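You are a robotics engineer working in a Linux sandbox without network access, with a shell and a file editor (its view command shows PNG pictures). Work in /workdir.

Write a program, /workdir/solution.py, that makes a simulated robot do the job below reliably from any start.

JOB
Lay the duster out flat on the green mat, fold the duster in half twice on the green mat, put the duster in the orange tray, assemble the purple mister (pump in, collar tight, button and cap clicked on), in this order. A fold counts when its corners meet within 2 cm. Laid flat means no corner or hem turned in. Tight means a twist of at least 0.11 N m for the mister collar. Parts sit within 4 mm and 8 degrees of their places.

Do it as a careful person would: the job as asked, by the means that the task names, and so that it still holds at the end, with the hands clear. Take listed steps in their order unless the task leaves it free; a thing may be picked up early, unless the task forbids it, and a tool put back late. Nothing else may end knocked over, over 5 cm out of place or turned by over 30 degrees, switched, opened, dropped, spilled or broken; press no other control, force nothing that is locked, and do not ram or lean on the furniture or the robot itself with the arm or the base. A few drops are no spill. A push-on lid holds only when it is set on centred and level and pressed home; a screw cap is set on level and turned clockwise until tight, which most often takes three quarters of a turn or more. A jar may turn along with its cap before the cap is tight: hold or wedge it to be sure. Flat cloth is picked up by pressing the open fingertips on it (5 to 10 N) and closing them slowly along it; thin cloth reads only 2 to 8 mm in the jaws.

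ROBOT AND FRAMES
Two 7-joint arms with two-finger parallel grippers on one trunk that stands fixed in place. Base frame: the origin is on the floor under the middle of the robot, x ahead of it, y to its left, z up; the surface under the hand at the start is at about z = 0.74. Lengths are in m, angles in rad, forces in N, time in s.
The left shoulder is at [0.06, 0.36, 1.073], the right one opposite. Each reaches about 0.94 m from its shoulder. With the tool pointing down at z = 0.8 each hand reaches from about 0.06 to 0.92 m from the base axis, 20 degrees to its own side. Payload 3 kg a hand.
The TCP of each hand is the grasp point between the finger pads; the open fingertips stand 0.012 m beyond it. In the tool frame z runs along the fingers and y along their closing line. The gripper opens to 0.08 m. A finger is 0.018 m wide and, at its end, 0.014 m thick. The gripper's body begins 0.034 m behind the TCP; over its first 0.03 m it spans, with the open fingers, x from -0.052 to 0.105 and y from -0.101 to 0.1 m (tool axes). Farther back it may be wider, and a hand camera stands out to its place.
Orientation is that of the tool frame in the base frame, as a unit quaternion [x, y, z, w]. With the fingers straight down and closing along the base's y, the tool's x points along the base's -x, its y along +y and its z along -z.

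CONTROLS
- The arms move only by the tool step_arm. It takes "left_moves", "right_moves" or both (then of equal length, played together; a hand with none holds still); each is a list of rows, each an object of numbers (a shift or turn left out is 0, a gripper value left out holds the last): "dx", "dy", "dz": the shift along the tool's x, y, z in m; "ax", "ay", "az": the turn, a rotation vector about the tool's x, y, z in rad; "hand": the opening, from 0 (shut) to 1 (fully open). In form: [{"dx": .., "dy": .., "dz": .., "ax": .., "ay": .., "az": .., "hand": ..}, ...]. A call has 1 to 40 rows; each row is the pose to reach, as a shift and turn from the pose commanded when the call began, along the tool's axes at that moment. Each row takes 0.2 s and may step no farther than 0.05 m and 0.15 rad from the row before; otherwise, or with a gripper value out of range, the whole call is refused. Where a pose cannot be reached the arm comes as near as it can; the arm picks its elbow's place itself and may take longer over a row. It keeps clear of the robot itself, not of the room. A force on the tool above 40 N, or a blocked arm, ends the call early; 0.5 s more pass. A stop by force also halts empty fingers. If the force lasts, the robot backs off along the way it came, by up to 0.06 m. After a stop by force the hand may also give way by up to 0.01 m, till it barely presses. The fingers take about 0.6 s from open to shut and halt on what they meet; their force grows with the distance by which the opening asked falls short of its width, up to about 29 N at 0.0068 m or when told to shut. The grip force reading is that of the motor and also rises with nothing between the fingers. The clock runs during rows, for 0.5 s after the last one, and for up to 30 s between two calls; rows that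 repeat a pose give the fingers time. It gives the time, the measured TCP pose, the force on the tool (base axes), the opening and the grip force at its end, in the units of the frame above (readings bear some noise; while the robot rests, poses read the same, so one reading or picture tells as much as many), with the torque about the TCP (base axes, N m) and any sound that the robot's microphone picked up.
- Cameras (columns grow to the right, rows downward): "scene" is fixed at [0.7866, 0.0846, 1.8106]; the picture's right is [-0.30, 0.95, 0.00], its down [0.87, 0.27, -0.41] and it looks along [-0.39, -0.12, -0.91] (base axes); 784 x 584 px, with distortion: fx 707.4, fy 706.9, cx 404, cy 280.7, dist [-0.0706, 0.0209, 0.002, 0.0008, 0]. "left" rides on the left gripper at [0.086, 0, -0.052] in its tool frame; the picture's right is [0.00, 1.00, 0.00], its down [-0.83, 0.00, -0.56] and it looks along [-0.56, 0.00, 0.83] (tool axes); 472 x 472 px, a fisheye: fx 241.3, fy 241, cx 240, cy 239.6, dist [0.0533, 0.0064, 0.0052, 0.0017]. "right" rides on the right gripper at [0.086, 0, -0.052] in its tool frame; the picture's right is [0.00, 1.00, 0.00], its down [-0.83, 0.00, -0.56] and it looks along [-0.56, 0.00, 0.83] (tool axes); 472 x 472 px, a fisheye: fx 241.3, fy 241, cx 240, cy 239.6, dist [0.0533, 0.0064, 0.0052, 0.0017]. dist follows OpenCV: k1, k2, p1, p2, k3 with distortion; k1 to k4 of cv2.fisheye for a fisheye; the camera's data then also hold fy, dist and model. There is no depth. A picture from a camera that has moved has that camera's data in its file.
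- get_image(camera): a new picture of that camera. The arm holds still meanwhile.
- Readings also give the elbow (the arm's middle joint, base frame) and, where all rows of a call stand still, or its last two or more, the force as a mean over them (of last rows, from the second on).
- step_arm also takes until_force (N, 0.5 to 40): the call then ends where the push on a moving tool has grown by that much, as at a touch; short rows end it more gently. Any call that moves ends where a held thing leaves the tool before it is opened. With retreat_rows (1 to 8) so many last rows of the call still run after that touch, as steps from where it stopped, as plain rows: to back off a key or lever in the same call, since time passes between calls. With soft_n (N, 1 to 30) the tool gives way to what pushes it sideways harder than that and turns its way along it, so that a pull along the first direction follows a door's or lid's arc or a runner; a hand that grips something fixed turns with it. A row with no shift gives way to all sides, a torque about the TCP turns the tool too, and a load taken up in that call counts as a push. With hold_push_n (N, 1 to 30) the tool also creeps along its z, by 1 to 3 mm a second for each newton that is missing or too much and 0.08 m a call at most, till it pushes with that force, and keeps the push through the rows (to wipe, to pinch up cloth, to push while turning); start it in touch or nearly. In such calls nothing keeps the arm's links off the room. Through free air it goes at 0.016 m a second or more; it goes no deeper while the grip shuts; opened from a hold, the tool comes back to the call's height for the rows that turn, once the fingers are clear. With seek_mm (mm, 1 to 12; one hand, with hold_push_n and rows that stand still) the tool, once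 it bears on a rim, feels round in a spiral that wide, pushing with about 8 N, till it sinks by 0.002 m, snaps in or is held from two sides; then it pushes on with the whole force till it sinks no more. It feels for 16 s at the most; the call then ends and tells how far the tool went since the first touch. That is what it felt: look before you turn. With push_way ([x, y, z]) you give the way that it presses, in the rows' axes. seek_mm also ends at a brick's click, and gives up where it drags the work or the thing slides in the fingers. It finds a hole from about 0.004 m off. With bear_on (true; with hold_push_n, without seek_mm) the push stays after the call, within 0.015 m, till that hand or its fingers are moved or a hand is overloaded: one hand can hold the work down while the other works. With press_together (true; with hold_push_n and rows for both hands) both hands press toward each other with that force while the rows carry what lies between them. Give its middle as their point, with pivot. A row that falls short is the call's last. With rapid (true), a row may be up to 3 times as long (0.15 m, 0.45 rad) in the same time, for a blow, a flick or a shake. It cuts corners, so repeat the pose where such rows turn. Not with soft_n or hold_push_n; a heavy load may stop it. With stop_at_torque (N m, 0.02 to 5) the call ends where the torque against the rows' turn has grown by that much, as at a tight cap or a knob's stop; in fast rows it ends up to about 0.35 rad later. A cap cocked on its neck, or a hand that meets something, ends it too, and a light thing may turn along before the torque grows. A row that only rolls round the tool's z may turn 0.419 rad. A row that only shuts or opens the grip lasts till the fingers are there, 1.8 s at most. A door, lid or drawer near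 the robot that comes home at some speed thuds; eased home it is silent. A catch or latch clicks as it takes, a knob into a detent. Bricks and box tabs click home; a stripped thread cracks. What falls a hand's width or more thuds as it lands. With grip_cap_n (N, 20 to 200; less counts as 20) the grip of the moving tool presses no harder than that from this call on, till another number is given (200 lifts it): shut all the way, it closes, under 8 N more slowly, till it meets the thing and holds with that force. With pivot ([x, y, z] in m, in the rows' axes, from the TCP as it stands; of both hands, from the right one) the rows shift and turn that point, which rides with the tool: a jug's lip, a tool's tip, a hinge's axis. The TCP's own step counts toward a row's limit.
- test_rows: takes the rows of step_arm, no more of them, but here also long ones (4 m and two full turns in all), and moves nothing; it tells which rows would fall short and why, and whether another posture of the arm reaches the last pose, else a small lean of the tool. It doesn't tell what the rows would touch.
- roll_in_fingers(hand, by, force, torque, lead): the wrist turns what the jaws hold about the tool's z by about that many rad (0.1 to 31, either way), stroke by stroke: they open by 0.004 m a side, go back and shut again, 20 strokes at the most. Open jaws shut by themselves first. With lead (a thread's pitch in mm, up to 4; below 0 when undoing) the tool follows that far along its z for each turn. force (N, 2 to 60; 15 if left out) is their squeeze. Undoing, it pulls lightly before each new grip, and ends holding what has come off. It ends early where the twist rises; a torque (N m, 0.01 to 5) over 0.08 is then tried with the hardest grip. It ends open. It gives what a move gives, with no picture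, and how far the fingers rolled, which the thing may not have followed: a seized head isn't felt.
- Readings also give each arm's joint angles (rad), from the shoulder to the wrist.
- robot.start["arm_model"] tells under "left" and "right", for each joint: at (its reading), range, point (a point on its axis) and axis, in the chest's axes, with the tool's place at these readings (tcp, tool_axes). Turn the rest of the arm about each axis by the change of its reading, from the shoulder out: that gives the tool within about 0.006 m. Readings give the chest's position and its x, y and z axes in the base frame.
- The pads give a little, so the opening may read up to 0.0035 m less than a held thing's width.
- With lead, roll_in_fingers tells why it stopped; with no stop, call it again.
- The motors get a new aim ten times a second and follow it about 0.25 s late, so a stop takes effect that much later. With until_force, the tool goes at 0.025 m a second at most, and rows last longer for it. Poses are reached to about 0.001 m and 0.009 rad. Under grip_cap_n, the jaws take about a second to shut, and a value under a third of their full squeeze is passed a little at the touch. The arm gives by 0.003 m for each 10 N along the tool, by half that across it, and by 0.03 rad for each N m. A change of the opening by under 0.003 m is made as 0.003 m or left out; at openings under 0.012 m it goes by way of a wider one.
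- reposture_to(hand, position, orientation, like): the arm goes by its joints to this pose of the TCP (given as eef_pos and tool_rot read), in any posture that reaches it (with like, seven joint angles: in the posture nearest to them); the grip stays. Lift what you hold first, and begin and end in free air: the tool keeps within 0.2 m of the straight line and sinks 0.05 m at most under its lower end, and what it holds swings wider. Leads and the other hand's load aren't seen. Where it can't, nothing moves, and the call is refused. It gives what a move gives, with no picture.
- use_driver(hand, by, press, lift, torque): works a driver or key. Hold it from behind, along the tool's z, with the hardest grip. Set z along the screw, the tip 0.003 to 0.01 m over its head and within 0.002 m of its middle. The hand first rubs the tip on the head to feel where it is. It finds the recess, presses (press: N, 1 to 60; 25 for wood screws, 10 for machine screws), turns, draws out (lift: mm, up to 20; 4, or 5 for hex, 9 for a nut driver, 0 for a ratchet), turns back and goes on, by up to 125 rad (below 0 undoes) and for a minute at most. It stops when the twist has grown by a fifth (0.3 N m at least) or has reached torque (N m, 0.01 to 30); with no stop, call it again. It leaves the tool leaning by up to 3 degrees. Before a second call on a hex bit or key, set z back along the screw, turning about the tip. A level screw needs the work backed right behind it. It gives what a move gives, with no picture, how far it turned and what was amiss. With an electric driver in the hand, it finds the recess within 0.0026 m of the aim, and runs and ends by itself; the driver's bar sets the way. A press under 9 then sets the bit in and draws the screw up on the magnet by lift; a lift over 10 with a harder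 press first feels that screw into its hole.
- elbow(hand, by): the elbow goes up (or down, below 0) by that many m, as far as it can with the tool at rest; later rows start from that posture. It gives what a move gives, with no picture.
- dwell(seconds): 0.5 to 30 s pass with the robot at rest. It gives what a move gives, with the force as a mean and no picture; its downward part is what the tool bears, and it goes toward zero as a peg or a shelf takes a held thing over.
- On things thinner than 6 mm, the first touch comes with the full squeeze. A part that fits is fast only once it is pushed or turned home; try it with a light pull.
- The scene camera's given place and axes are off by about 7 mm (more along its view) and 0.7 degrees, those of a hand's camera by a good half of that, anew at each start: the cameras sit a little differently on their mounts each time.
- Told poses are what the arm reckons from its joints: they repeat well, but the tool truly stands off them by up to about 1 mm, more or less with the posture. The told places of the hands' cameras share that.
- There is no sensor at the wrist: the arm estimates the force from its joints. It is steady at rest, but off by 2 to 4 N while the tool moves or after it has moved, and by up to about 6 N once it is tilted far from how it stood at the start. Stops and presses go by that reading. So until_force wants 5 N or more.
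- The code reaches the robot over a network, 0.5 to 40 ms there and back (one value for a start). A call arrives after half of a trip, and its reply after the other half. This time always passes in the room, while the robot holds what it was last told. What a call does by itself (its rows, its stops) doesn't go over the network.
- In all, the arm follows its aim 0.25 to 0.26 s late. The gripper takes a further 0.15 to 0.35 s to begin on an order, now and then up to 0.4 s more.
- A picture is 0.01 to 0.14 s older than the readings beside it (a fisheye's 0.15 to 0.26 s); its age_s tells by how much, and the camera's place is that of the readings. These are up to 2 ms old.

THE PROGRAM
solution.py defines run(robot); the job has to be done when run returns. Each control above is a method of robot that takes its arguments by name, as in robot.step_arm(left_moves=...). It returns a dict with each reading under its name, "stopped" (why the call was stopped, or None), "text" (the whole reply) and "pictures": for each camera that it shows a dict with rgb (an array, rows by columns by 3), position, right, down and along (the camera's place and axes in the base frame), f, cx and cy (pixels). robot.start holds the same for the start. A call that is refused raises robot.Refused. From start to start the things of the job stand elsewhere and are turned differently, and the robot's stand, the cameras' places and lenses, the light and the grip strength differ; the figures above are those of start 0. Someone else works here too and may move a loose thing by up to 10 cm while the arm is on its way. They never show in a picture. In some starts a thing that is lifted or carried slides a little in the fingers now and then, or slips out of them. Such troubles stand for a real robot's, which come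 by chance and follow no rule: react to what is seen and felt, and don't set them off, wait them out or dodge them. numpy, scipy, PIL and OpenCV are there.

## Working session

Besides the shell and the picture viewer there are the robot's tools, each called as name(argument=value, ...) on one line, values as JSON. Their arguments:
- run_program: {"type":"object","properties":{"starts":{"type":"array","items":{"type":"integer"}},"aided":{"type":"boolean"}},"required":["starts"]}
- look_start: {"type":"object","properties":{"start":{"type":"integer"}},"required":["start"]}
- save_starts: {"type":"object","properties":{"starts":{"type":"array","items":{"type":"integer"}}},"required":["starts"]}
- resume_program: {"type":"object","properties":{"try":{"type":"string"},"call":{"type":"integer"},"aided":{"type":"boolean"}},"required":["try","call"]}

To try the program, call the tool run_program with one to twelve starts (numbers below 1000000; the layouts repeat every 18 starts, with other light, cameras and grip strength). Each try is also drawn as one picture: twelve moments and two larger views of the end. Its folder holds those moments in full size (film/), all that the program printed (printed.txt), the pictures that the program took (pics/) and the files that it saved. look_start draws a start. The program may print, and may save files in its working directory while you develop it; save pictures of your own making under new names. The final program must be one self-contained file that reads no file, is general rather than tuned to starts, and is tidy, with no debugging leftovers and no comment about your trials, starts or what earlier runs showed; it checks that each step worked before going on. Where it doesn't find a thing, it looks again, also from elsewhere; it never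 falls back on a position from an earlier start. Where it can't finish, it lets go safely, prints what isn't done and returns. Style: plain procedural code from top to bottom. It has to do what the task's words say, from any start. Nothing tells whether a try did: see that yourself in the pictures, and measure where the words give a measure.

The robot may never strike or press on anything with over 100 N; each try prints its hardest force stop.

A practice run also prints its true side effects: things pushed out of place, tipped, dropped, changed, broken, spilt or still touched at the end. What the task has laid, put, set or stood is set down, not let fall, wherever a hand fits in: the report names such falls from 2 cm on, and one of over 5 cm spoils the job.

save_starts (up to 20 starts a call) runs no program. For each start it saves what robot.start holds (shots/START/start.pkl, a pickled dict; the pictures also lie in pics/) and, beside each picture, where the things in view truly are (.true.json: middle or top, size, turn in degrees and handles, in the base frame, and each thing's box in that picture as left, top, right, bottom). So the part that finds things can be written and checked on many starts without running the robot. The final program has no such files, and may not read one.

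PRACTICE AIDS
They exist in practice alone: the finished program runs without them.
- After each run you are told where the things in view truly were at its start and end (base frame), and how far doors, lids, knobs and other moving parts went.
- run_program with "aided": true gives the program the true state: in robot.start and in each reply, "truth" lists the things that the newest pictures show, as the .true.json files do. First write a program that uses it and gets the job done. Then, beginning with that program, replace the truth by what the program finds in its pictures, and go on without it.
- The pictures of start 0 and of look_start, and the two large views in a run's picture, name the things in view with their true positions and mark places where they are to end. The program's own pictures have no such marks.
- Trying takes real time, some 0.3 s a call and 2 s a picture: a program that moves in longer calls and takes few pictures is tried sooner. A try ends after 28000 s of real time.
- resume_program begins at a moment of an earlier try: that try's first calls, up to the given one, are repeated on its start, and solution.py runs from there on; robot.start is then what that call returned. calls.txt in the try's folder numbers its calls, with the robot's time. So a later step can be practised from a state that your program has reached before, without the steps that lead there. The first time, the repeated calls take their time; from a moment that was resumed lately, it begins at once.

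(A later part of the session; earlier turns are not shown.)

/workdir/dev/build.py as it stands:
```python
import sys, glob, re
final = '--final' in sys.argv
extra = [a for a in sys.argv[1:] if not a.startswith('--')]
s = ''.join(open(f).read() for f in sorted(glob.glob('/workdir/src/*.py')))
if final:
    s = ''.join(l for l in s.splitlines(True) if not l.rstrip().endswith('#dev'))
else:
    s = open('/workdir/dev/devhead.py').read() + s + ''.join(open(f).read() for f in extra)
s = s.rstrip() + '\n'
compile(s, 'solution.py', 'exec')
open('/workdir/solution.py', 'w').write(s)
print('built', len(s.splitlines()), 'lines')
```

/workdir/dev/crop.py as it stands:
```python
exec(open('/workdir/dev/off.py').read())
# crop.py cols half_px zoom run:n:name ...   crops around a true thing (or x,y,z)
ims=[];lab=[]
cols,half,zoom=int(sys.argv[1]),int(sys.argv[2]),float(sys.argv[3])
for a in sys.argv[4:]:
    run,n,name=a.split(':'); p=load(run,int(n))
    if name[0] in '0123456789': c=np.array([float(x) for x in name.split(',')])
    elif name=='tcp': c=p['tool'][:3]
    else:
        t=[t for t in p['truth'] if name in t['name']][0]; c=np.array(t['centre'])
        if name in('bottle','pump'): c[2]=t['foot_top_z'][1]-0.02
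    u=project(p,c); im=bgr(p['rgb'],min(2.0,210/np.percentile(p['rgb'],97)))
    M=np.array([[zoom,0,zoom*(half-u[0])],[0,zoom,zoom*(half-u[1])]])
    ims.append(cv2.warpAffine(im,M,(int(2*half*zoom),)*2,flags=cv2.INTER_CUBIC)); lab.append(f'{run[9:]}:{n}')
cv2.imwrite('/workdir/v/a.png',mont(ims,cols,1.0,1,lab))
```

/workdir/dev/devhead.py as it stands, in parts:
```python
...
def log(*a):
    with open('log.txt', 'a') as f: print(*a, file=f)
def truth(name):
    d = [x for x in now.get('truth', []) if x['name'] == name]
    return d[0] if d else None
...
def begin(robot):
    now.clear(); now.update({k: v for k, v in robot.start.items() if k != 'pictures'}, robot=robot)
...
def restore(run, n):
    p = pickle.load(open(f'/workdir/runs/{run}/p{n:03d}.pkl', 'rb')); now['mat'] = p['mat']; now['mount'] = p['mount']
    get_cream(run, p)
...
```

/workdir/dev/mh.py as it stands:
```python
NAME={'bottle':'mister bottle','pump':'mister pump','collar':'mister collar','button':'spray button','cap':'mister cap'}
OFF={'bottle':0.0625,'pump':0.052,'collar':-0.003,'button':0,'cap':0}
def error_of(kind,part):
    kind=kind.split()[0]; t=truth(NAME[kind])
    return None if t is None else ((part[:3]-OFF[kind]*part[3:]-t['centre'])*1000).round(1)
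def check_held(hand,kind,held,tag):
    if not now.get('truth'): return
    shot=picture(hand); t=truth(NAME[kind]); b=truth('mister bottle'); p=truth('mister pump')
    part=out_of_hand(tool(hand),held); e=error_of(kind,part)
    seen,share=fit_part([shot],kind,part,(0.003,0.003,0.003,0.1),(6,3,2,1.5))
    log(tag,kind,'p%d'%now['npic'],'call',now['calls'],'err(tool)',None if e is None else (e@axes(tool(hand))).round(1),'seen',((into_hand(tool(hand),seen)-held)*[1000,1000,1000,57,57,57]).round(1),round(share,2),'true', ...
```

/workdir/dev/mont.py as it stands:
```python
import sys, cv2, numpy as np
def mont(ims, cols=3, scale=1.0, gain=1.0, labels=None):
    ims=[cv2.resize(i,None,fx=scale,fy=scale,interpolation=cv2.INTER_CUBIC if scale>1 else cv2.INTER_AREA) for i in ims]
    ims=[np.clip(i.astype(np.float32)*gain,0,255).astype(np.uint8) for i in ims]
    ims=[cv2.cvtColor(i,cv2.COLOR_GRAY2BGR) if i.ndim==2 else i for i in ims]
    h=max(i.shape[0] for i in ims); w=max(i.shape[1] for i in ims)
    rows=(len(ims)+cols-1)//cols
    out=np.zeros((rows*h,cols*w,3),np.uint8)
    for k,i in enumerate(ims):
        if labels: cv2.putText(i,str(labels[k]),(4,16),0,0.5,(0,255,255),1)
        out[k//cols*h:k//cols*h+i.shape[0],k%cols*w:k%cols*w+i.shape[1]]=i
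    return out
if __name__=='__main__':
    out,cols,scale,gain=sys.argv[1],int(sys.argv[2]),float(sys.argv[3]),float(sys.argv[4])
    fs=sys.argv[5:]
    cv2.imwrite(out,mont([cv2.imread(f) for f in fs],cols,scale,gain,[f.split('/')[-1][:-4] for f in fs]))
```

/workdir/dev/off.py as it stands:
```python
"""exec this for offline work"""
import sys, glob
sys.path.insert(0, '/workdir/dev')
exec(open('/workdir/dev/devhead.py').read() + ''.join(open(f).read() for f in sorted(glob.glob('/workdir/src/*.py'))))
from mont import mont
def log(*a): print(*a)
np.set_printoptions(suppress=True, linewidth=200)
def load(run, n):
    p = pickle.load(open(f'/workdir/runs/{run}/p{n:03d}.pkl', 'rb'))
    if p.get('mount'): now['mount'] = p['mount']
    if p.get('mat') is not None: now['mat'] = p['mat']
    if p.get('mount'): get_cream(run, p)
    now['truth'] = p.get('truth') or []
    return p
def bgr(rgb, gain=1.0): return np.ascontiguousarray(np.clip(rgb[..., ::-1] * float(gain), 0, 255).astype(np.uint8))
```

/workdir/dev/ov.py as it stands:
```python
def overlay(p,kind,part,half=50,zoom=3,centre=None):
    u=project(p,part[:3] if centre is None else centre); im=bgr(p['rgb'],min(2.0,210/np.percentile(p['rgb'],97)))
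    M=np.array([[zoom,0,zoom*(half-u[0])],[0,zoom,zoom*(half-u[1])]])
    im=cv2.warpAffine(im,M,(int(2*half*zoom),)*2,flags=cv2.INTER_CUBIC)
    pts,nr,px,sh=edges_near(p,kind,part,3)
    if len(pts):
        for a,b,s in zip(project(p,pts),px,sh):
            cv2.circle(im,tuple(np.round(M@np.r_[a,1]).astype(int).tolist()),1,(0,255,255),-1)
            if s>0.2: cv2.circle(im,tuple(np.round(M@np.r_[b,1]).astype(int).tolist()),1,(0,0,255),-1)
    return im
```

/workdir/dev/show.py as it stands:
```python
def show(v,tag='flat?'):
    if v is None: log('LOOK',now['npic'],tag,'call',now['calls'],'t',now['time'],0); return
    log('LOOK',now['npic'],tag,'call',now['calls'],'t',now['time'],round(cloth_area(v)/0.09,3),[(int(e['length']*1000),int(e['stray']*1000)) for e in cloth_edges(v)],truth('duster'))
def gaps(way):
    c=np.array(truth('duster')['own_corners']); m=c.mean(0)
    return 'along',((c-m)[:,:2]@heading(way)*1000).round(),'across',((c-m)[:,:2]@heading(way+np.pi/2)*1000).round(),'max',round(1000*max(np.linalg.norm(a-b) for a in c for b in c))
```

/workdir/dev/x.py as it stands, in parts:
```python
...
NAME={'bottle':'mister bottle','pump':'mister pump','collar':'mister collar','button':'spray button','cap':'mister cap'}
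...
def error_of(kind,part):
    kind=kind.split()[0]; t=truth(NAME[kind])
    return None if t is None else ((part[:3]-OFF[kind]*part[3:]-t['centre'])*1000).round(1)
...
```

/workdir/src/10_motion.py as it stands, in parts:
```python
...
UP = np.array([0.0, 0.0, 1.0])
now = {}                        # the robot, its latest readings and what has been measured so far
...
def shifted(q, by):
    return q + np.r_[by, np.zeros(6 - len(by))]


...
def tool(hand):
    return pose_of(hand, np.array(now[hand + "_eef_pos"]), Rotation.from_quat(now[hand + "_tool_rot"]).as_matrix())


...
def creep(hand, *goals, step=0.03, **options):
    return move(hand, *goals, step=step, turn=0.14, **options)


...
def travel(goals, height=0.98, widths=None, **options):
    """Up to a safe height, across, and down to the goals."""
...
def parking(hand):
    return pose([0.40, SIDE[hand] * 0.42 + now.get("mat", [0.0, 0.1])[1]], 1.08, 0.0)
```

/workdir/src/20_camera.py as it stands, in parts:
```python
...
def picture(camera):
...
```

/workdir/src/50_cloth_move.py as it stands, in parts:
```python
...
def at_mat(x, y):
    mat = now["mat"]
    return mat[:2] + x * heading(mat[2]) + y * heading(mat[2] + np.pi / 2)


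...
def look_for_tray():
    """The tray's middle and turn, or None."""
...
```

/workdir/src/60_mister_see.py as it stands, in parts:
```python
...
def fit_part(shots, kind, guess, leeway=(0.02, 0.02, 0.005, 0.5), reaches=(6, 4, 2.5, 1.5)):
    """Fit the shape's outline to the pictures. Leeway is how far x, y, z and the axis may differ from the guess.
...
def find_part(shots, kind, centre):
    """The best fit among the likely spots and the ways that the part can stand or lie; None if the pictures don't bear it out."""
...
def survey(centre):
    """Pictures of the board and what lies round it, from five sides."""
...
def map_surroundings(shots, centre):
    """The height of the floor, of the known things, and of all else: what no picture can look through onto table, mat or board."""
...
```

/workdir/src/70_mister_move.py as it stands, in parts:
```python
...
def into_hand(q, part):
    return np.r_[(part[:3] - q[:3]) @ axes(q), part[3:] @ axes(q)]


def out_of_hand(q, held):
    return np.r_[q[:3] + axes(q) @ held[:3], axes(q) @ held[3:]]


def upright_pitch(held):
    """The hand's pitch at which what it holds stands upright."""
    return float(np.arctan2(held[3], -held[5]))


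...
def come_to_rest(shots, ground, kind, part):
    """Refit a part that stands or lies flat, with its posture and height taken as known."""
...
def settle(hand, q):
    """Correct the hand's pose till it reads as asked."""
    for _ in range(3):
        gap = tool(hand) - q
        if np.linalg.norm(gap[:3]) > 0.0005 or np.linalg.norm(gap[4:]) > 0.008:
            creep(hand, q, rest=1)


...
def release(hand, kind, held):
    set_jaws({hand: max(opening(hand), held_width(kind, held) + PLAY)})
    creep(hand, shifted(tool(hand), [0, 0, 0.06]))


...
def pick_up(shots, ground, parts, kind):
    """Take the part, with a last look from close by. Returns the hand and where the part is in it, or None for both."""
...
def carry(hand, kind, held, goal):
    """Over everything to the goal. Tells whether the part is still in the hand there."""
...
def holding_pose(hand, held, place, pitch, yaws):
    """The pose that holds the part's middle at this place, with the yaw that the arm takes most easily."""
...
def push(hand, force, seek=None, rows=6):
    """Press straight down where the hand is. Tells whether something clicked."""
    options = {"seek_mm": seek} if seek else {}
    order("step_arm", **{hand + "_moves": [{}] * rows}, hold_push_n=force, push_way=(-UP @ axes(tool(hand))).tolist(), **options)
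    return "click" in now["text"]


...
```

resume_program(try="040_start13", call=223, aided=true)

```text
start 13: the program ran to its end; ended at 372 s after 93 calls; force stops 0; side effects: ms pump is still touched; ms button is still touched; picture: runs/045_start13/film.png
truly, at the start (base frame, m): duster middle [0.596, 0.2, 0.763], its own corners [[0.551, 0.163, 0.744], [0.524, 0.226, 0.766], [0.673, 0.2, 0.744], [0.639, 0.179, 0.745]], 19% lying open; green mat top [0.575, 0.218, 0.743], turned 90.0 degrees; duster tray top [0.701, -0.115, 0.744], turned -99.0 degrees; mister pump middle [0.509, -0.185, 0.817], turned -90.0 degrees; mister collar middle [0.384, -0.057, 0.752], turned -127.0 degrees; spray button middle [0.562, -0.187, 0.748], turned 91.0 degrees; mister cap middle [0.363, -0.181, 0.754], turned 67.0 degrees; spice spoon middle [0.736, -0.28, 0.779], turned -90.0 degrees; cumin pot middle [0.665, -0.275, 0.767], turned 90.0 degrees; coriander pot middle [0.585, -0.275, 0.767], turned 90.0 degrees; spice spoon middle [0.736, -0.35, 0.779], turned -90.0 degrees; chilli pot middle [0.585, -0.357, 0.767], turned 90.0 degrees; orange tray middle [0.701, -0.115, 0.757], turned -99.0 degrees; spoon rest middle [0.735, -0.315, 0.753], turned -90.0 degrees; salt pot middle [0.505, -0.275, 0.767], turned 90.0 degrees; pepper pot middle [0.505, -0.357, 0.767], turned 90.0 degrees
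truly, at the end (base frame, m): duster middle [0.596, 0.2, 0.763], its own corners [[0.551, 0.163, 0.744], [0.524, 0.226, 0.766], [0.673, 0.2, 0.744], [0.639, 0.179, 0.745]], 19% lying open; green mat top [0.575, 0.218, 0.743], turned 90.0 degrees; duster tray top [0.701, -0.115, 0.744], turned -99.0 degrees; mister collar middle [0.494, -0.039, 0.872], turned -125.0 degrees; spray button middle [0.496, -0.03, 0.903], turned 107.0 degrees; mister cap middle [0.363, -0.181, 0.754], turned 67.0 degrees; mister bottle middle [0.494, -0.038, 0.811], turned 103.0 degrees; mister board middle [0.477, -0.098, 0.786], turned -91.0 degrees; orange tray middle [0.701, -0.115, 0.757], turned -99.0 degrees; salt pot middle [0.505, -0.275, 0.767], turned 90.0 degrees; coriander pot middle [0.585, -0.275, 0.767], turned 90.0 degrees; cumin pot middle [0.665, -0.275, 0.767], turned 90.0 degrees; brown carton back bottom flap middle [0.446, 0.67, 0.751], turned to 0.0 degrees (shut 90.0, open 0.0); brown carton right bottom flap middle [0.45, 0.64, 0.744], turned to -0.0 degrees (shut 90.0, open 0.0); pepper pot middle [0.505, -0.357, 0.767], turned 90.0 degrees; chilli pot middle [0.585, -0.357, 0.767], turned 90.0 degrees
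truly, parts that move: brown carton back bottom flap turns from 90 (shut) to 0 (open) degrees: 0 at the start, 0 to 0 on the way, 0 at the end; brown carton right bottom flap turns from 90 (shut) to 0 (open) degrees: -0 at the start, -0 to -0 on the way, -0 at the end; brown carton back wall turns from 90 (shut) to 0 (open) degrees: 178 at the start, 178 to 178 on the way, 178 at the end; brown carton right wall turns from 90 (shut) to 0 (open) degrees: 2 at the start, 2 to 2 on the way, 2 at the end; brown carton front bottom flap turns from 90 (shut) to 0 (open) degrees: 0 at the start, 0 to 0 on the way, 0 at the end; brown carton left bottom flap turns from 90 (shut) to 0 (open) degrees: 0 at the start, 0 to 0 on the way, 0 at the end; brown carton back top flap turns from 90 (shut) to 0 (open) degrees: 0 at the start, 0 to 0 on the way, 0 at the end; brown carton left wall turns from 90 (shut) to 0 (open) degrees: 2 at the start, 2 to 2 on the way, 2 at the end
```

```bash
cd /workdir; grep -v "^#" runs/045_start13/log.txt | cut -c1-330 | grep -v "FOUND\|HOLLOW\|TRAYBOX"
```

```text
PLAN button right [ 0.567 -0.186  0.761  3.137 -0.131  0.299] fit -0.7 clear 0.001 held [-0.      0.      0.0135  0.9553 -0.     -0.2955] ready False
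CLOSE button p7 [-2.5  1.2  0. ] 0.26 [-1.8  0.6 -0.2] [ 0.6 -0.6 -0.2] True
GRIPPED button p8 call 34 err(tool) [0.7 0.1 1.2] seen [ 0.  0.  0.  0. -0.  0.] 0.0 true ([0.562, -0.187, 0.749], 88) bottle [0.493, -0.036] pump None
HELD right [ 2.57665285e-04  5.61081060e-15  1.34007362e-02  9.55336489e-01
 -1.99618949e-13 -2.95520207e-01]
PLAN button right [ 0.421  0.14   0.757  0.051 -0.    -0.   ] fit 6.09 clear 0.015 held [-0.002 -0.     0.006 -1.    -0.     0.   ] ready True
CLOSE button p14 [ 0.7  0.1 -0.8] 1.0 [ 0.4 -0.2 -0.7] [-0.3 -0.3  0.1] False
GRIPPED button p15 call 69 err(tool) [-0.4 -0.2 -0.2] seen [ 0.  0. -0. -0.  0. -0.] 0.0 true ([0.423, 0.14, 0.751], 91) bottle [0.493, -0.036] pump None
HELD right [-1.91665682e-03 -4.55489101e-15  6.38527165e-03 -1.00000000e+00
 -7.83110549e-18  1.68437234e-16]
REFUSED right [ 0.493 -0.04   1.114  1.571  1.571 -0.   ] [ 0.3  -0.07 -0.    2.43  1.78  1.37 -2.39] it found no way there; nothing moved
NO POSTURE right [ 0.493 -0.04   1.114  1.571  1.571 -0.   ] [ 2.96814767e-01 -6.86347846e-02 -2.06478212e-03  2.43251844e+00
  1.78372198e+00  1.36531622e+00 -2.38602573e+00]
HOVER button p16 call 73 err(tool) [-1.5  0.3 -0.5] seen [-0.  0. -0. -0. -0.  0.] 0.0 true ([0.492, -0.032, 0.947], 1) bottle [0.493, -0.036] pump [0.492, -0.036, 0.83]
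AIM p17 [ 0.493 -0.04   0.897  1.571  1.571 -0.   ] [ 0.9  0.1 -0. ] 0.02 [0.  0.6 1.8]
RIM button p18 call 78 err(tool) [-1.3  0.2 -0.5] seen [-0.  0. -0. -0. -0.  0.] 0.0 true ([0.494, -0.033, 0.911], 1) bottle [0.493, -0.036] pump None
DOWN button [0.4 0.5 9.7]
DOWN button p19 call 80 err(tool) [-1.2  0.2 -1.2] seen [-0.  0.  0.  0.  0. -0.] 0.0 true ([0.494, -0.032, 0.907], 1) bottle [0.493, -0.036] pump None
SOUGHT button [1.1 0.3 9.7] 's z of: [4.887, -0.873] the right tool went since the first touch: [0.0003, -0.0006, 0.0] chest position: [-0.0001, 0.0, 1.0729] chest axes: [[1.0, 0.0, 0.0001], [0.0, 1.0, 0.0], [-0.0001, 0.0, 1.0]]
SET button p20 call 82 err(tool) [-1.3  0.5 -0.4] seen [-0.  0.  0.  0.  0. -0.] 0.0 true ([0.495, -0.033, 0.907], 1) bottle [0.493, -0.036] pump None
OK False
PUSH 8 False [ 0.4946 -0.0394  0.9063  1.5728  1.5768  0.0063] n about the tool's z of: [4.887, -0.873] chest position: [-0.0001, 0.0, 1.0729] chest axes: [[1.0, 0.0, 0.0001], [0.0, 1.0, 0.0], [-0.0001, 0.0, 1.0]]
after [('bottle', [0.493, -0.036, 0.81], 0, [0.748, 0.873]), ('collar', [0.493, -0.036, 0.872], 0, [0.859, 0.884]), ('button', [0.495, -0.032, 0.907], 1, [0.899, 0.916]), ('cap', [0.363, -0.181, 0.754], 90, [0.74, 0.769])]
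PUSH 12 False [ 0.4949 -0.0395  0.9062  1.5728  1.5798  0.0047] n about the tool's z of: [4.887, -0.873] chest position: [-0.0002, 0.0, 1.0729] chest axes: [[1.0, 0.0, 0.0002], [0.0, 1.0, 0.0], [-0.0002, 0.0, 1.0]]
after [('bottle', [0.494, -0.036, 0.81], 0, [0.748, 0.873]), ('collar', [0.494, -0.036, 0.872], 0, [0.859, 0.884]), ('button', [0.495, -0.032, 0.907], 1, [0.899, 0.916]), ('cap', [0.363, -0.181, 0.754], 90, [0.74, 0.769])]
PUSH 16 False [ 0.4952 -0.0393  0.9062  1.5768  1.5838  0.0079] n about the tool's z of: [4.887, -0.873] chest position: [-0.0003, 0.0, 1.0729] chest axes: [[1.0, 0.0, 0.0003], [0.0, 1.0, 0.0], [-0.0003, 0.0, 1.0]]
after [('bottle', [0.494, -0.036, 0.81], 0, [0.748, 0.873]), ('collar', [0.494, -0.036, 0.872], 0, [0.859, 0.884]), ('button', [0.495, -0.032, 0.907], 1, [0.899, 0.916]), ('cap', [0.363, -0.181, 0.754], 90, [0.74, 0.769])]
PUSH 20 False [ 0.4956 -0.0388  0.9045  1.5748  1.5828  0.0063] n about the tool's z of: [4.887, -0.873] chest position: [-0.0003, 0.0, 1.0729] chest axes: [[1.0, 0.0, 0.0003], [0.0, 1.0, 0.0], [-0.0003, 0.0, 1.0]]
after [('bottle', [0.494, -0.036, 0.81], 0, [0.748, 0.873]), ('collar', [0.494, -0.037, 0.872], 0, [0.859, 0.884]), ('button', [0.496, -0.032, 0.907], 9, [0.897, 0.917]), ('cap', [0.363, -0.181, 0.754], 90, [0.74, 0.769])]
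PUSH 25 False [ 0.4953 -0.0377  0.8973  1.5748  1.5828  0.0063] e tool's z of: [4.887, -0.873] chest position: [-0.0003, 0.0001, 1.0729] chest axes: [[1.0, 0.0, 0.0003], [0.0, 1.0, -0.0001], [-0.0003, 0.0001, 1.0]]
after [('bottle', [0.494, -0.038, 0.811], 1, [0.748, 0.874]), ('collar', [0.494, -0.039, 0.872], 1, [0.859, 0.885]), ('button', [0.496, -0.03, 0.903], 47, [0.89, 0.916]), ('cap', [0.363, -0.181, 0.754], 90, [0.74, 0.769])]
```

```bash
cd /workdir; grep "^#7[3-9]\|^#8[0-2]" runs/045_start13/log.txt | cut -c1-560 | grep -v image; python3 dev/crop.py 4 110 1.7 045_start13:15:tcp 045_start13:16:tcp 045_start13:18:tcp 045_start13:20:tcp
```

```text
#75 t=342.8 (2s)  n2  R [0.4935, -0.0409, 0.91] [1.57, 1.57, 0.0] F[1.4, 2.0, 3.1] w0.0152 J[0.7, 0.5, -0.4, 2.4, 1.9, 1.6, -2.8] 
#76 t=343.7 (1s)  n2  R [0.4937, -0.0398, 0.9113] [1.57, 1.57, 0.0] F[0.7, 0.6, 1.8] w0.0152 J[0.7, 0.5, -0.4, 2.4, 1.9, 1.6, -2.8] 
#77 t=344.6 (1s)  n2  R [0.4938, -0.0399, 0.9104] [1.57, 1.57, 0.0] F[1.1, 0.7, 1.7] w0.0152 J[0.7, 0.5, -0.4, 2.4, 1.9, 1.6, -2.8] 
#79 t=345.8 (2s)  n1 {'until_force': 5} R [0.4938, -0.0396, 0.9063] [1.57, 1.57, 0.0] F[-0.2, 0.4, 0.2] w0.0152 J[0.7, 0.5, -0.4, 2.4, 1.9, 1.6, -2.8] | stopped in row 1 (right hand): the force on the tool changed by as much as was asked; the commanded pose now lies on the row's line, as far along as the tool got
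#81 t=362.9 (36s)  n6 {'hold_push_n': 10, 'push_way': [0.9999980000040031, 1.9999960001722757e-06, -0.0019999959984352], 'seek_mm': 4} R [0.4945, -0.0398, 0.9063] [1.57, 1.58, 0.01] F[0.2, 2.4, 9.1] w0.0152 J[0.7, 0.5, -0.4, 2.3, 1.9, 1.6, -2.8] | the right tool went since the first touch: [0.0003, -0.0006, 0.0]
```

View /workdir/v/a.png

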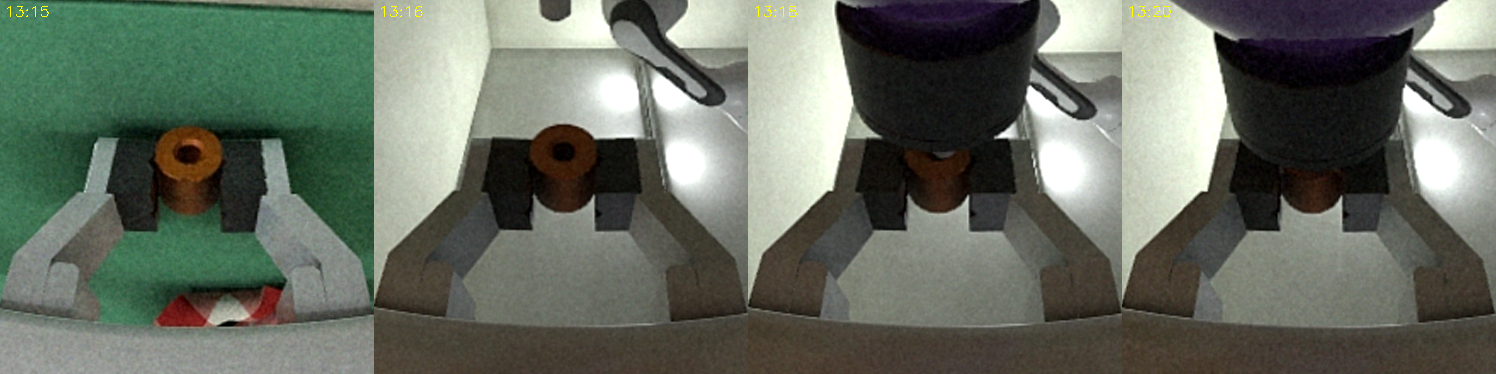

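```bash
cd /workdir; cat > dev/m7.py <<'E'
def tr(tag,hand='right'):
    picture(hand)
    log(tag,[(k,truth(NAME[k])['centre'],truth(NAME[k])['tilt'],truth(NAME[k])['foot_top_z']) for k in ('bottle','pump','button','cap') if truth(NAME[k])])
def run(robot):
    begin(robot); restore('037_start13',9)
    q=shifted(tool('right'),[-0.0013,-0.0034,0]); q[3:]=[np.pi/2,np.pi/2,0]
    for off in (0.0024,0.0016,0.0008,0.0):
        g=shifted(q,[0,off]); creep('right',g); settle('right',g)
        creep('right',shifted(g,[0,0,-0.006]),shifted(g,[0,0,-0.012]),shifted(g,[0,0,-0.02]),until_force=5); log('OFF',off,((tool('right')-g)[:3]*1000).round(1),now['right_force']); tr('at')
        if tool('right')[2]<0.904: break
    for f in (6,10,14,18,22,26):
        log('PUSH',f,push('right',f),tool('right').round(4),now['right_force'],[l for l in now['text'].split('\n') if 'sound' in l or 'hear' in l]); tr('after')
E
cat dev/show.py dev/mh.py dev/m7.py > dev/x.py; python3 dev/build.py dev/x.py
```

```text
built 1622 lines
```

resume_program(try="045_start13", call=301, aided=true)

```text
start 13: the program ran to its end; ended at 374 s after 34 calls; force stops 0; side effects: ms collar is still touched; ms button is still touched; picture: runs/046_start13/film.png
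truly, at the start (base frame, m): duster middle [0.596, 0.2, 0.763], its own corners [[0.551, 0.163, 0.744], [0.524, 0.226, 0.766], [0.673, 0.2, 0.744], [0.639, 0.179, 0.745]], 19% lying open; green mat top [0.575, 0.218, 0.743], turned 90.0 degrees; duster tray top [0.701, -0.115, 0.744], turned -99.0 degrees; mister pump middle [0.509, -0.185, 0.817], turned -90.0 degrees; mister collar middle [0.384, -0.057, 0.752], turned -127.0 degrees; spray button middle [0.562, -0.187, 0.748], turned 91.0 degrees; mister cap middle [0.363, -0.181, 0.754], turned 67.0 degrees; spice spoon middle [0.736, -0.28, 0.779], turned -90.0 degrees; cumin pot middle [0.665, -0.275, 0.767], turned 90.0 degrees; coriander pot middle [0.585, -0.275, 0.767], turned 90.0 degrees; spice spoon middle [0.736, -0.35, 0.779], turned -90.0 degrees; chilli pot middle [0.585, -0.357, 0.767], turned 90.0 degrees; orange tray middle [0.701, -0.115, 0.757], turned -99.0 degrees; spoon rest middle [0.735, -0.315, 0.753], turned -90.0 degrees; salt pot middle [0.505, -0.275, 0.767], turned 90.0 degrees; pepper pot middle [0.505, -0.357, 0.767], turned 90.0 degrees
truly, at the end (base frame, m): duster middle [0.596, 0.2, 0.763], its own corners [[0.551, 0.163, 0.744], [0.524, 0.226, 0.766], [0.673, 0.2, 0.744], [0.639, 0.179, 0.745]], 19% lying open; green mat top [0.575, 0.218, 0.743], turned 90.0 degrees; duster tray top [0.701, -0.115, 0.744], turned -99.0 degrees; mister collar middle [0.494, -0.035, 0.872], turned -126.0 degrees; spray button middle [0.494, -0.035, 0.899], turned 106.0 degrees; mister cap middle [0.363, -0.181, 0.754], turned 67.0 degrees; mister bottle middle [0.494, -0.035, 0.81], turned 101.0 degrees; mister board middle [0.477, -0.098, 0.786], turned -91.0 degrees; orange tray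 middle [0.701, -0.115, 0.757], turned -99.0 degrees; salt pot middle [0.505, -0.275, 0.767], turned 90.0 degrees; coriander pot middle [0.585, -0.275, 0.767], turned 90.0 degrees; cumin pot middle [0.665, -0.275, 0.767], turned 90.0 degrees; brown carton back bottom flap middle [0.446, 0.67, 0.751], turned to 0.0 degrees (shut 90.0, open 0.0); pepper pot middle [0.505, -0.357, 0.767], turned 90.0 degrees; brown carton right bottom flap middle [0.45, 0.64, 0.744], turned to -0.0 degrees (shut 90.0, open 0.0); chilli pot middle [0.585, -0.357, 0.767], turned 90.0 degrees
truly, parts that move: brown carton back bottom flap turns from 90 (shut) to 0 (open) degrees: 0 at the start, 0 to 0 on the way, 0 at the end; brown carton right bottom flap turns from 90 (shut) to 0 (open) degrees: -0 at the start, -0 to -0 on the way, -0 at the end; brown carton back wall turns from 90 (shut) to 0 (open) degrees: 178 at the start, 178 to 178 on the way, 178 at the end; brown carton right wall turns from 90 (shut) to 0 (open) degrees: 2 at the start, 2 to 2 on the way, 2 at the end; brown carton front bottom flap turns from 90 (shut) to 0 (open) degrees: 0 at the start, 0 to 0 on the way, 0 at the end; brown carton left bottom flap turns from 90 (shut) to 0 (open) degrees: 0 at the start, 0 to 0 on the way, 0 at the end; brown carton back top flap turns from 90 (shut) to 0 (open) degrees: 0 at the start, 0 to 0 on the way, 0 at the end
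```

```bash
cd /workdir; grep -v "^#" runs/046_start13/log.txt | cut -c1-260; grep "|" runs/046_start13/log.txt | sed 's/.*|//' | cut -c1-100 | sort | uniq -c
```

```text
OFF 0.0024 [ 0.7  0.  -3.9] [0.1, -0.3, 1.7]
at [('bottle', [0.493, -0.036, 0.81], 0, [0.748, 0.873]), ('button', [0.493, -0.033, 0.907], 1, [0.899, 0.916]), ('cap', [0.363, -0.181, 0.754], 90, [0.74, 0.769])]
OFF 0.0016 [ 0.5  0.  -4.6] [1.2, -0.4, -0.6]
at [('bottle', [0.493, -0.036, 0.811], 0, [0.748, 0.873]), ('button', [0.493, -0.034, 0.907], 1, [0.898, 0.915]), ('cap', [0.363, -0.181, 0.754], 90, [0.74, 0.769])]
OFF 0.0008 [ 0.3 -0.5 -5.1] [1.4, 2.5, -0.2]
at [('bottle', [0.493, -0.036, 0.81], 0, [0.748, 0.873]), ('button', [0.493, -0.035, 0.906], 1, [0.897, 0.915]), ('cap', [0.363, -0.181, 0.754], 90, [0.74, 0.769])]
OFF 0.0 [ -0.8   0.  -12.1] [1.3, 2.0, 0.6]
at [('bottle', [0.492, -0.037, 0.811], 0, [0.748, 0.874]), ('button', [0.492, -0.036, 0.899], 1, [0.891, 0.908]), ('cap', [0.363, -0.181, 0.754], 90, [0.74, 0.769])]
PUSH 6 False [ 0.4921 -0.0428  0.8978  1.5708  1.5738  0.0016] [0.7, 0.3, 5.8] []
after [('bottle', [0.493, -0.036, 0.811], 1, [0.748, 0.873]), ('button', [0.492, -0.036, 0.899], 1, [0.89, 0.907]), ('cap', [0.363, -0.181, 0.754], 90, [0.74, 0.769])]
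PUSH 10 False [ 0.4928 -0.0428  0.8978  1.5708  1.5778  0.0016] [-1.0, -1.0, 10.9] []
after [('bottle', [0.493, -0.036, 0.811], 1, [0.748, 0.874]), ('button', [0.493, -0.035, 0.899], 1, [0.89, 0.907]), ('cap', [0.363, -0.181, 0.754], 90, [0.74, 0.769])]
PUSH 14 False [ 0.4927 -0.0426  0.8978  1.5708  1.5788  0.    ] [-0.4, -1.5, 12.2] []
after [('bottle', [0.493, -0.036, 0.811], 1, [0.748, 0.873]), ('button', [0.493, -0.035, 0.899], 1, [0.89, 0.907]), ('cap', [0.363, -0.181, 0.754], 90, [0.74, 0.769])]
PUSH 18 False [ 0.4926 -0.043   0.8976  1.5748  1.5828  0.0032] [0.0, -1.4, 17.1] []
after [('bottle', [0.493, -0.036, 0.81], 0, [0.748, 0.873]), ('button', [0.493, -0.036, 0.899], 0, [0.89, 0.907]), ('cap', [0.363, -0.181, 0.754], 90, [0.74, 0.769])]
PUSH 22 False [ 0.4929 -0.0428  0.8939  1.5748  1.5828  0.0032] [-1.3, -0.5, 18.1] []
after [('bottle', [0.493, -0.036, 0.81], 0, [0.748, 0.873]), ('button', [0.493, -0.035, 0.899], 0, [0.89, 0.907]), ('cap', [0.363, -0.181, 0.754], 90, [0.74, 0.769])]
PUSH 26 False [ 0.4935 -0.0424  0.8927  1.5748  1.5868  0.0032] [-1.3, -1.5, 24.2] []
after [('bottle', [0.494, -0.035, 0.81], 0, [0.748, 0.873]), ('button', [0.494, -0.035, 0.899], 0, [0.89, 0.907]), ('cap', [0.363, -0.181, 0.754], 90, [0.74, 0.769])]
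      1  heard: snap stopped in row 3 (right hand): the force on the tool changed by as much as was asked; t
      1  stopped in row 2 (right hand): the force on the tool changed by as much as was asked; the commanded
      2  stopped in row 3 (right hand): the force on the tool changed by as much as was asked; the commanded
```

```bash
cd /workdir; cat > dev/m7.py <<'E'
def tr(tag,hand='right'):
    picture(hand)
    log(tag,[(k,truth(NAME[k])['centre'],truth(NAME[k])['tilt'],truth(NAME[k])['foot_top_z']) for k in ('bottle','pump','button','cap') if truth(NAME[k])])
def run(robot):
    begin(robot); restore('037_start13',9)
    q=shifted(tool('right'),[-0.0013,-0.0034,0]); q[3:]=[np.pi/2,np.pi/2,0]
    g=shifted(q,[-0.0015,0.0018]); creep('right',g); settle('right',g)
    creep('right',shifted(g,[0,0,-0.006]),shifted(g,[0,0,-0.012]),shifted(g,[0,0,-0.02]),until_force=5); log('OFF',((tool('right')-q)[:3]*1000).round(1),now['right_force']); tr('at')
    push('right',12,8); log('SEEK',((tool('right')-q)[:3]*1000).round(1),now['right_force']); tr('after')
    release('right','button',np.array([0,0,0,1,0,0.]))
    c=at_mat(-0.125,-0.331); travel({'right':parking('right')},1.1); now['tray']=look_for_tray(); shots=survey(c)
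    now['bottle']=find_part(shots,'bottle',c); now['holder']=np.array([0.019,-0.147])
    for k,z in (('button',0.899),('collar',0.8685)):
        p,s=fit_part(shots,k,np.r_[now['bottle'][:2],z,UP],(0.003,0.003,0.003,0.1)); log('SEAT',k,p.round(4),s,error_of(k,p))
    g=map_surroundings(shots,c); parts={k:come_to_rest(shots,g,k,find_part(shots,k,c)) for k in ('cap',)}
    hand,held=pick_up(shots,g,parts,'cap'); log('HELD',hand,held)
    now['bottle'][:2]=truth('mister bottle')['centre'][:2]
    q = holding_pose(hand, held, np.r_[now["bottle"][:2], 0.895], upright_pitch(held), np.arange(0.0, 2 * np.pi, np.pi / 8))
    carry(hand,'cap',held,shifted(q,[0,0,0.08])); tr('h80')
    creep(hand,shifted(q,[0,0,0.04])); settle(hand,shifted(q,[0,0,0.04])); tr('h40')
    creep(hand,shifted(q,[0,0,0.02]),shifted(q,[0,0,-0.03]),until_force=5); log('DOWN',((tool('right')-q)[:3]*1000).round(1),now['right_force']); tr('down')
    for f in (6,10,14,18):
        log('PUSH',f,push('right',f),((tool('right')-q)[:3]*1000).round(1),now['right_force']); tr('after')
E
cat dev/show.py dev/mh.py dev/m7.py > dev/x.py; python3 dev/build.py dev/x.py
```

```text
built 1633 lines
```

resume_program(try="045_start13", call=301, aided=true)

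```text
start 13: the program ran to its end; ended at 437 s after 61 calls; force stops 0; side effects: ms hood is still touched; picture: runs/047_start13/film.png
truly, at the start (base frame, m): duster middle [0.596, 0.2, 0.763], its own corners [[0.551, 0.163, 0.744], [0.524, 0.226, 0.766], [0.673, 0.2, 0.744], [0.639, 0.179, 0.745]], 19% lying open; green mat top [0.575, 0.218, 0.743], turned 90.0 degrees; duster tray top [0.701, -0.115, 0.744], turned -99.0 degrees; mister pump middle [0.509, -0.185, 0.817], turned -90.0 degrees; mister collar middle [0.384, -0.057, 0.752], turned -127.0 degrees; spray button middle [0.562, -0.187, 0.748], turned 91.0 degrees; mister cap middle [0.363, -0.181, 0.754], turned 67.0 degrees; spice spoon middle [0.736, -0.28, 0.779], turned -90.0 degrees; cumin pot middle [0.665, -0.275, 0.767], turned 90.0 degrees; coriander pot middle [0.585, -0.275, 0.767], turned 90.0 degrees; spice spoon middle [0.736, -0.35, 0.779], turned -90.0 degrees; chilli pot middle [0.585, -0.357, 0.767], turned 90.0 degrees; orange tray middle [0.701, -0.115, 0.757], turned -99.0 degrees; spoon rest middle [0.735, -0.315, 0.753], turned -90.0 degrees; salt pot middle [0.505, -0.275, 0.767], turned 90.0 degrees; pepper pot middle [0.505, -0.357, 0.767], turned 90.0 degrees
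truly, at the end (base frame, m): duster middle [0.596, 0.2, 0.763], its own corners [[0.551, 0.163, 0.744], [0.524, 0.226, 0.766], [0.673, 0.2, 0.744], [0.639, 0.179, 0.745]], 19% lying open; green mat top [0.575, 0.218, 0.743], turned 90.0 degrees; duster tray top [0.701, -0.115, 0.744], turned -99.0 degrees; mister collar middle [0.494, -0.034, 0.872], turned -125.0 degrees; spray button middle [0.445, 0.02, 0.75], turned 5.0 degrees; mister cap middle [0.494, -0.033, 0.896], turned -113.0 degrees; mister bottle middle [0.493, -0.035, 0.811], turned 102.0 degrees; mister board middle [0.477, -0.098, 0.786], turned -91.0 degrees; orange tray middle [0.701, -0.115, 0.757], turned -99.0 degrees; salt pot middle [0.505, -0.275, 0.767], turned 90.0 degrees; turmeric pot middle [0.425, -0.275, 0.767], turned 90.0 degrees; coriander pot middle [0.585, -0.275, 0.767], turned 90.0 degrees; cumin pot middle [0.665, -0.275, 0.767], turned 90.0 degrees; brown carton back bottom flap middle [0.446, 0.67, 0.751], turned to 0.0 degrees (shut 90.0, open 0.0); brown carton right bottom flap middle [0.45, 0.64, 0.744], turned to -0.0 degrees (shut 90.0, open 0.0); pepper pot middle [0.505, -0.357, 0.767], turned 90.0 degrees
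truly, parts that move: brown carton back bottom flap turns from 90 (shut) to 0 (open) degrees: 0 at the start, 0 to 0 on the way, 0 at the end; brown carton right bottom flap turns from 90 (shut) to 0 (open) degrees: -0 at the start, -0 to -0 on the way, -0 at the end; brown carton back wall turns from 90 (shut) to 0 (open) degrees: 178 at the start, 178 to 178 on the way, 178 at the end; brown carton right wall turns from 90 (shut) to 0 (open) degrees: 2 at the start, 2 to 2 on the way, 2 at the end; brown carton front bottom flap turns from 90 (shut) to 0 (open) degrees: 0 at the start, 0 to 0 on the way, 0 at the end; brown carton left bottom flap turns from 90 (shut) to 0 (open) degrees: 0 at the start, 0 to 0 on the way, 0 at the end; brown carton back top flap turns from 90 (shut) to 0 (open) degrees: 0 at the start, 0 to 0 on the way, 0 at the end
```

```bash
cd /workdir; grep -v "^#" runs/047_start13/log.txt | cut -c1-260| grep -v "HOLLOW\|TRAYBOX"; grep "|" runs/047_start13/log.txt | sed 's/ R .*|//' | cut -c1-260
```

```text
OFF [-1.3  2.3 -3.6] [0.1, 0.1, 1.6]
at [('bottle', [0.493, -0.036, 0.81], 0, [0.748, 0.873]), ('button', [0.491, -0.033, 0.907], 1, [0.899, 0.916]), ('cap', [0.363, -0.181, 0.754], 90, [0.74, 0.769])]
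SEEK [-7.   3.2 -3.2] [2.8, 0.6, 8.5]
after [('bottle', [0.49, -0.036, 0.811], 2, [0.747, 0.875]), ('button', [0.486, -0.032, 0.908], 1, [0.899, 0.917]), ('cap', [0.363, -0.181, 0.754], 90, [0.74, 0.769])]
FOUND bottle [ 0.492  -0.0345  0.8748  0.0025  0.0204  0.9998] [0.68] [0.68]
SEAT button [ 0.492  -0.0345  0.899   0.      0.      1.    ] 0.0 [ 47.  -54.5 149. ]
SEAT collar [ 0.4922 -0.0351  0.8699 -0.0363 -0.0124  0.9993] 0.85185371167732 [-0.9  0.9  0.9]
FOUND cap [ 0.3611 -0.1818  0.7559  0.3807  0.9241 -0.0327] [0.66, 0.66, 0.48] [0.66, 0.66, 0.42, 0.41, 0.39, 0.31, 0.3, 0.28]
PLAN cap right [ 0.361 -0.182  0.76   1.183 -0.555  0.227] fit 6.4 clear 0.015 held [-0.002  -0.      0.003  -0.8253 -0.     -0.5646] ready True
CLOSE cap p9 [0.9 1.9 0. ] 0.79 [-1.   1.1  1.9] [-1.9 -0.7  1.9] False
GRIPPED cap p10 call 42 err(tool) [-0.3 -0.1 -1.3] seen [ 0.3  1.  -0.3 -0.4  0.6  0.5] 0.85 true ([0.362, -0.181, 0.755], 90) bottle [0.493, -0.036] pump None
HELD right [-1.55513137e-03 -1.88621373e-17  2.77629663e-03 -8.25335615e-01
 -2.33349548e-17 -5.64642473e-01]
h80 [('bottle', [0.493, -0.036, 0.81], 0, [0.748, 0.873]), ('pump', [0.492, -0.036, 0.83], 0, [0.761, 0.899]), ('button', [0.445, 0.02, 0.75], 110, [0.737, 0.763]), ('cap', [0.493, -0.035, 0.974], 0, [0.957, 0.992])]
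h40 [('bottle', [0.493, -0.036, 0.81], 0, [0.748, 0.873]), ('pump', [0.492, -0.036, 0.83], 0, [0.761, 0.899]), ('button', [0.445, 0.02, 0.75], 110, [0.737, 0.763]), ('cap', [0.494, -0.034, 0.934], 0, [0.917, 0.952])]
DOWN [ 0.4 -0.2  7. ] [0.0, -0.2, -0.1]
down [('bottle', [0.493, -0.036, 0.81], 0, [0.748, 0.873]), ('button', [0.445, 0.02, 0.75], 110, [0.737, 0.763]), ('cap', [0.495, -0.034, 0.902], 0, [0.884, 0.919])]
PUSH 6 False [-0.1 -0.1  6.7] [1.0, -0.4, 6.2]
after [('bottle', [0.492, -0.036, 0.81], 0, [0.748, 0.873]), ('button', [0.445, 0.02, 0.75], 110, [0.737, 0.763]), ('cap', [0.494, -0.034, 0.902], 0, [0.884, 0.919])]
PUSH 10 False [0.4 0.2 6.5] [-0.2, -1.1, 8.9]
after [('bottle', [0.493, -0.036, 0.81], 0, [0.748, 0.873]), ('button', [0.445, 0.02, 0.75], 110, [0.737, 0.763]), ('cap', [0.495, -0.034, 0.901], 1, [0.884, 0.919])]
PUSH 14 False [0.4 0.5 5.7] [0.6, -0.4, 12.3]
after [('bottle', [0.492, -0.036, 0.81], 0, [0.748, 0.873]), ('button', [0.445, 0.02, 0.75], 110, [0.737, 0.763]), ('cap', [0.495, -0.034, 0.901], 4, [0.882, 0.919])]
PUSH 18 False [0.4 0.9 0.2] [-1.6, 0.0, 18.0]
after [('bottle', [0.493, -0.035, 0.811], 1, [0.748, 0.874]), ('button', [0.445, 0.02, 0.75], 110, [0.737, 0.763]), ('cap', [0.494, -0.033, 0.896], 3, [0.878, 0.915])]
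#3 t=349.1 (2s)  n3 {'until_force': 5} stopped in row 2 (right hand): the force on the tool changed by as much as was asked; the commanded pose now lies on the row's line, as far along as the tool got
#5 t=366.2 (42s)  n6 {'hold_push_n': 12, 'push_way': [0.9999990010000004, -0.0009990000009992295, -0.0009999989994283753], 'seek_mm': 8} the right tool went since the first touch: [-0.0061, 0.0012, 0.0007]
#52 t=430.4 (3s)  n3 {'until_force': 5} stopped in row 2 (right hand): the force on the tool changed by as much as was asked; the commanded pose now lies on the row's line, as far along as the tool got
#60 t=437.3 (4s)  n6 {'hold_push_n': 18, 'push_way': [0.8268338194163376, -0.001356698699829369, 0.5624446590003579]} heard: snap
```

```bash
cd /workdir; cat > dev/t14.py <<'E'
exec(open('/workdir/dev/off.py').read()); exec(open('/workdir/dev/mh.py').read()); exec(open('/workdir/dev/ov.py').read())
ps=[load('047_start13',n) for n in (11,12)]; now['truth']=ps[0]['truth']
ims=[]
for kind,z in (('collar',0.8685),('bottle',0.873),('pump head',0.881)):
  for use in (ps[:1],ps[1:],ps):
    p,s=fit_part(use,kind,np.r_[0.492,-0.0345,z,UP],(0.003,0.003,0.0003,0.003),(8,4,2,1.5)); print(kind,len(use),p[:3].round(4),round(s,2))
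  if kind=='collar': ims+=[overlay(q,kind,p,118,2) for q in ps]
held=np.array([-0.00155,0,0.00278,-0.8253,0,-0.5646])
for q in ps:
    part=out_of_hand(q['tool'],held); seen,s=fit_part([q],'cap',part,(0.002,0.002,0.002,0.05),(6,3,2,1.5)); print(part[:3].round(4),seen[:3].round(4),((into_hand(q['tool'],seen)-held)*[1000,1000,1000,57,57,57]).round(1),round(s,2))
ims.append(overlay(q,'cap',seen,118,2))
cv2.imwrite('/workdir/v/a.png',np.hstack(ims))
E
python3 dev/t14.py
```

```text
collar 1 [ 0.4911 -0.039   0.8686] 0.75
collar 1 [ 0.4913 -0.0381  0.8665] 0.72
collar 2 [ 0.4926 -0.0355  0.8656] 0.6
bottle 1 [ 0.4926 -0.0363  0.8728] 0.3
bottle 1 [ 0.4923 -0.0366  0.8736] 0.35
bottle 2 [ 0.4925 -0.0365  0.8731] 0.32
pump head 1 [ 0.4903 -0.0395  0.881 ] 0.29
pump head 1 [ 0.4921 -0.0337  0.8835] 0.11
pump head 2 [ 0.4901 -0.0397  0.881 ] 0.16
[ 0.4926 -0.0368  0.9746] [ 0.4933 -0.0286  0.9763] [-5.8  2.5  5.5  0.5  0.7 -0.7] 0.18
[ 0.493  -0.0356  0.9346] [ 0.4929 -0.0346  0.9328] [ 1.   0.5  1.7  0.1 -0.1 -0.1] 0.05
```

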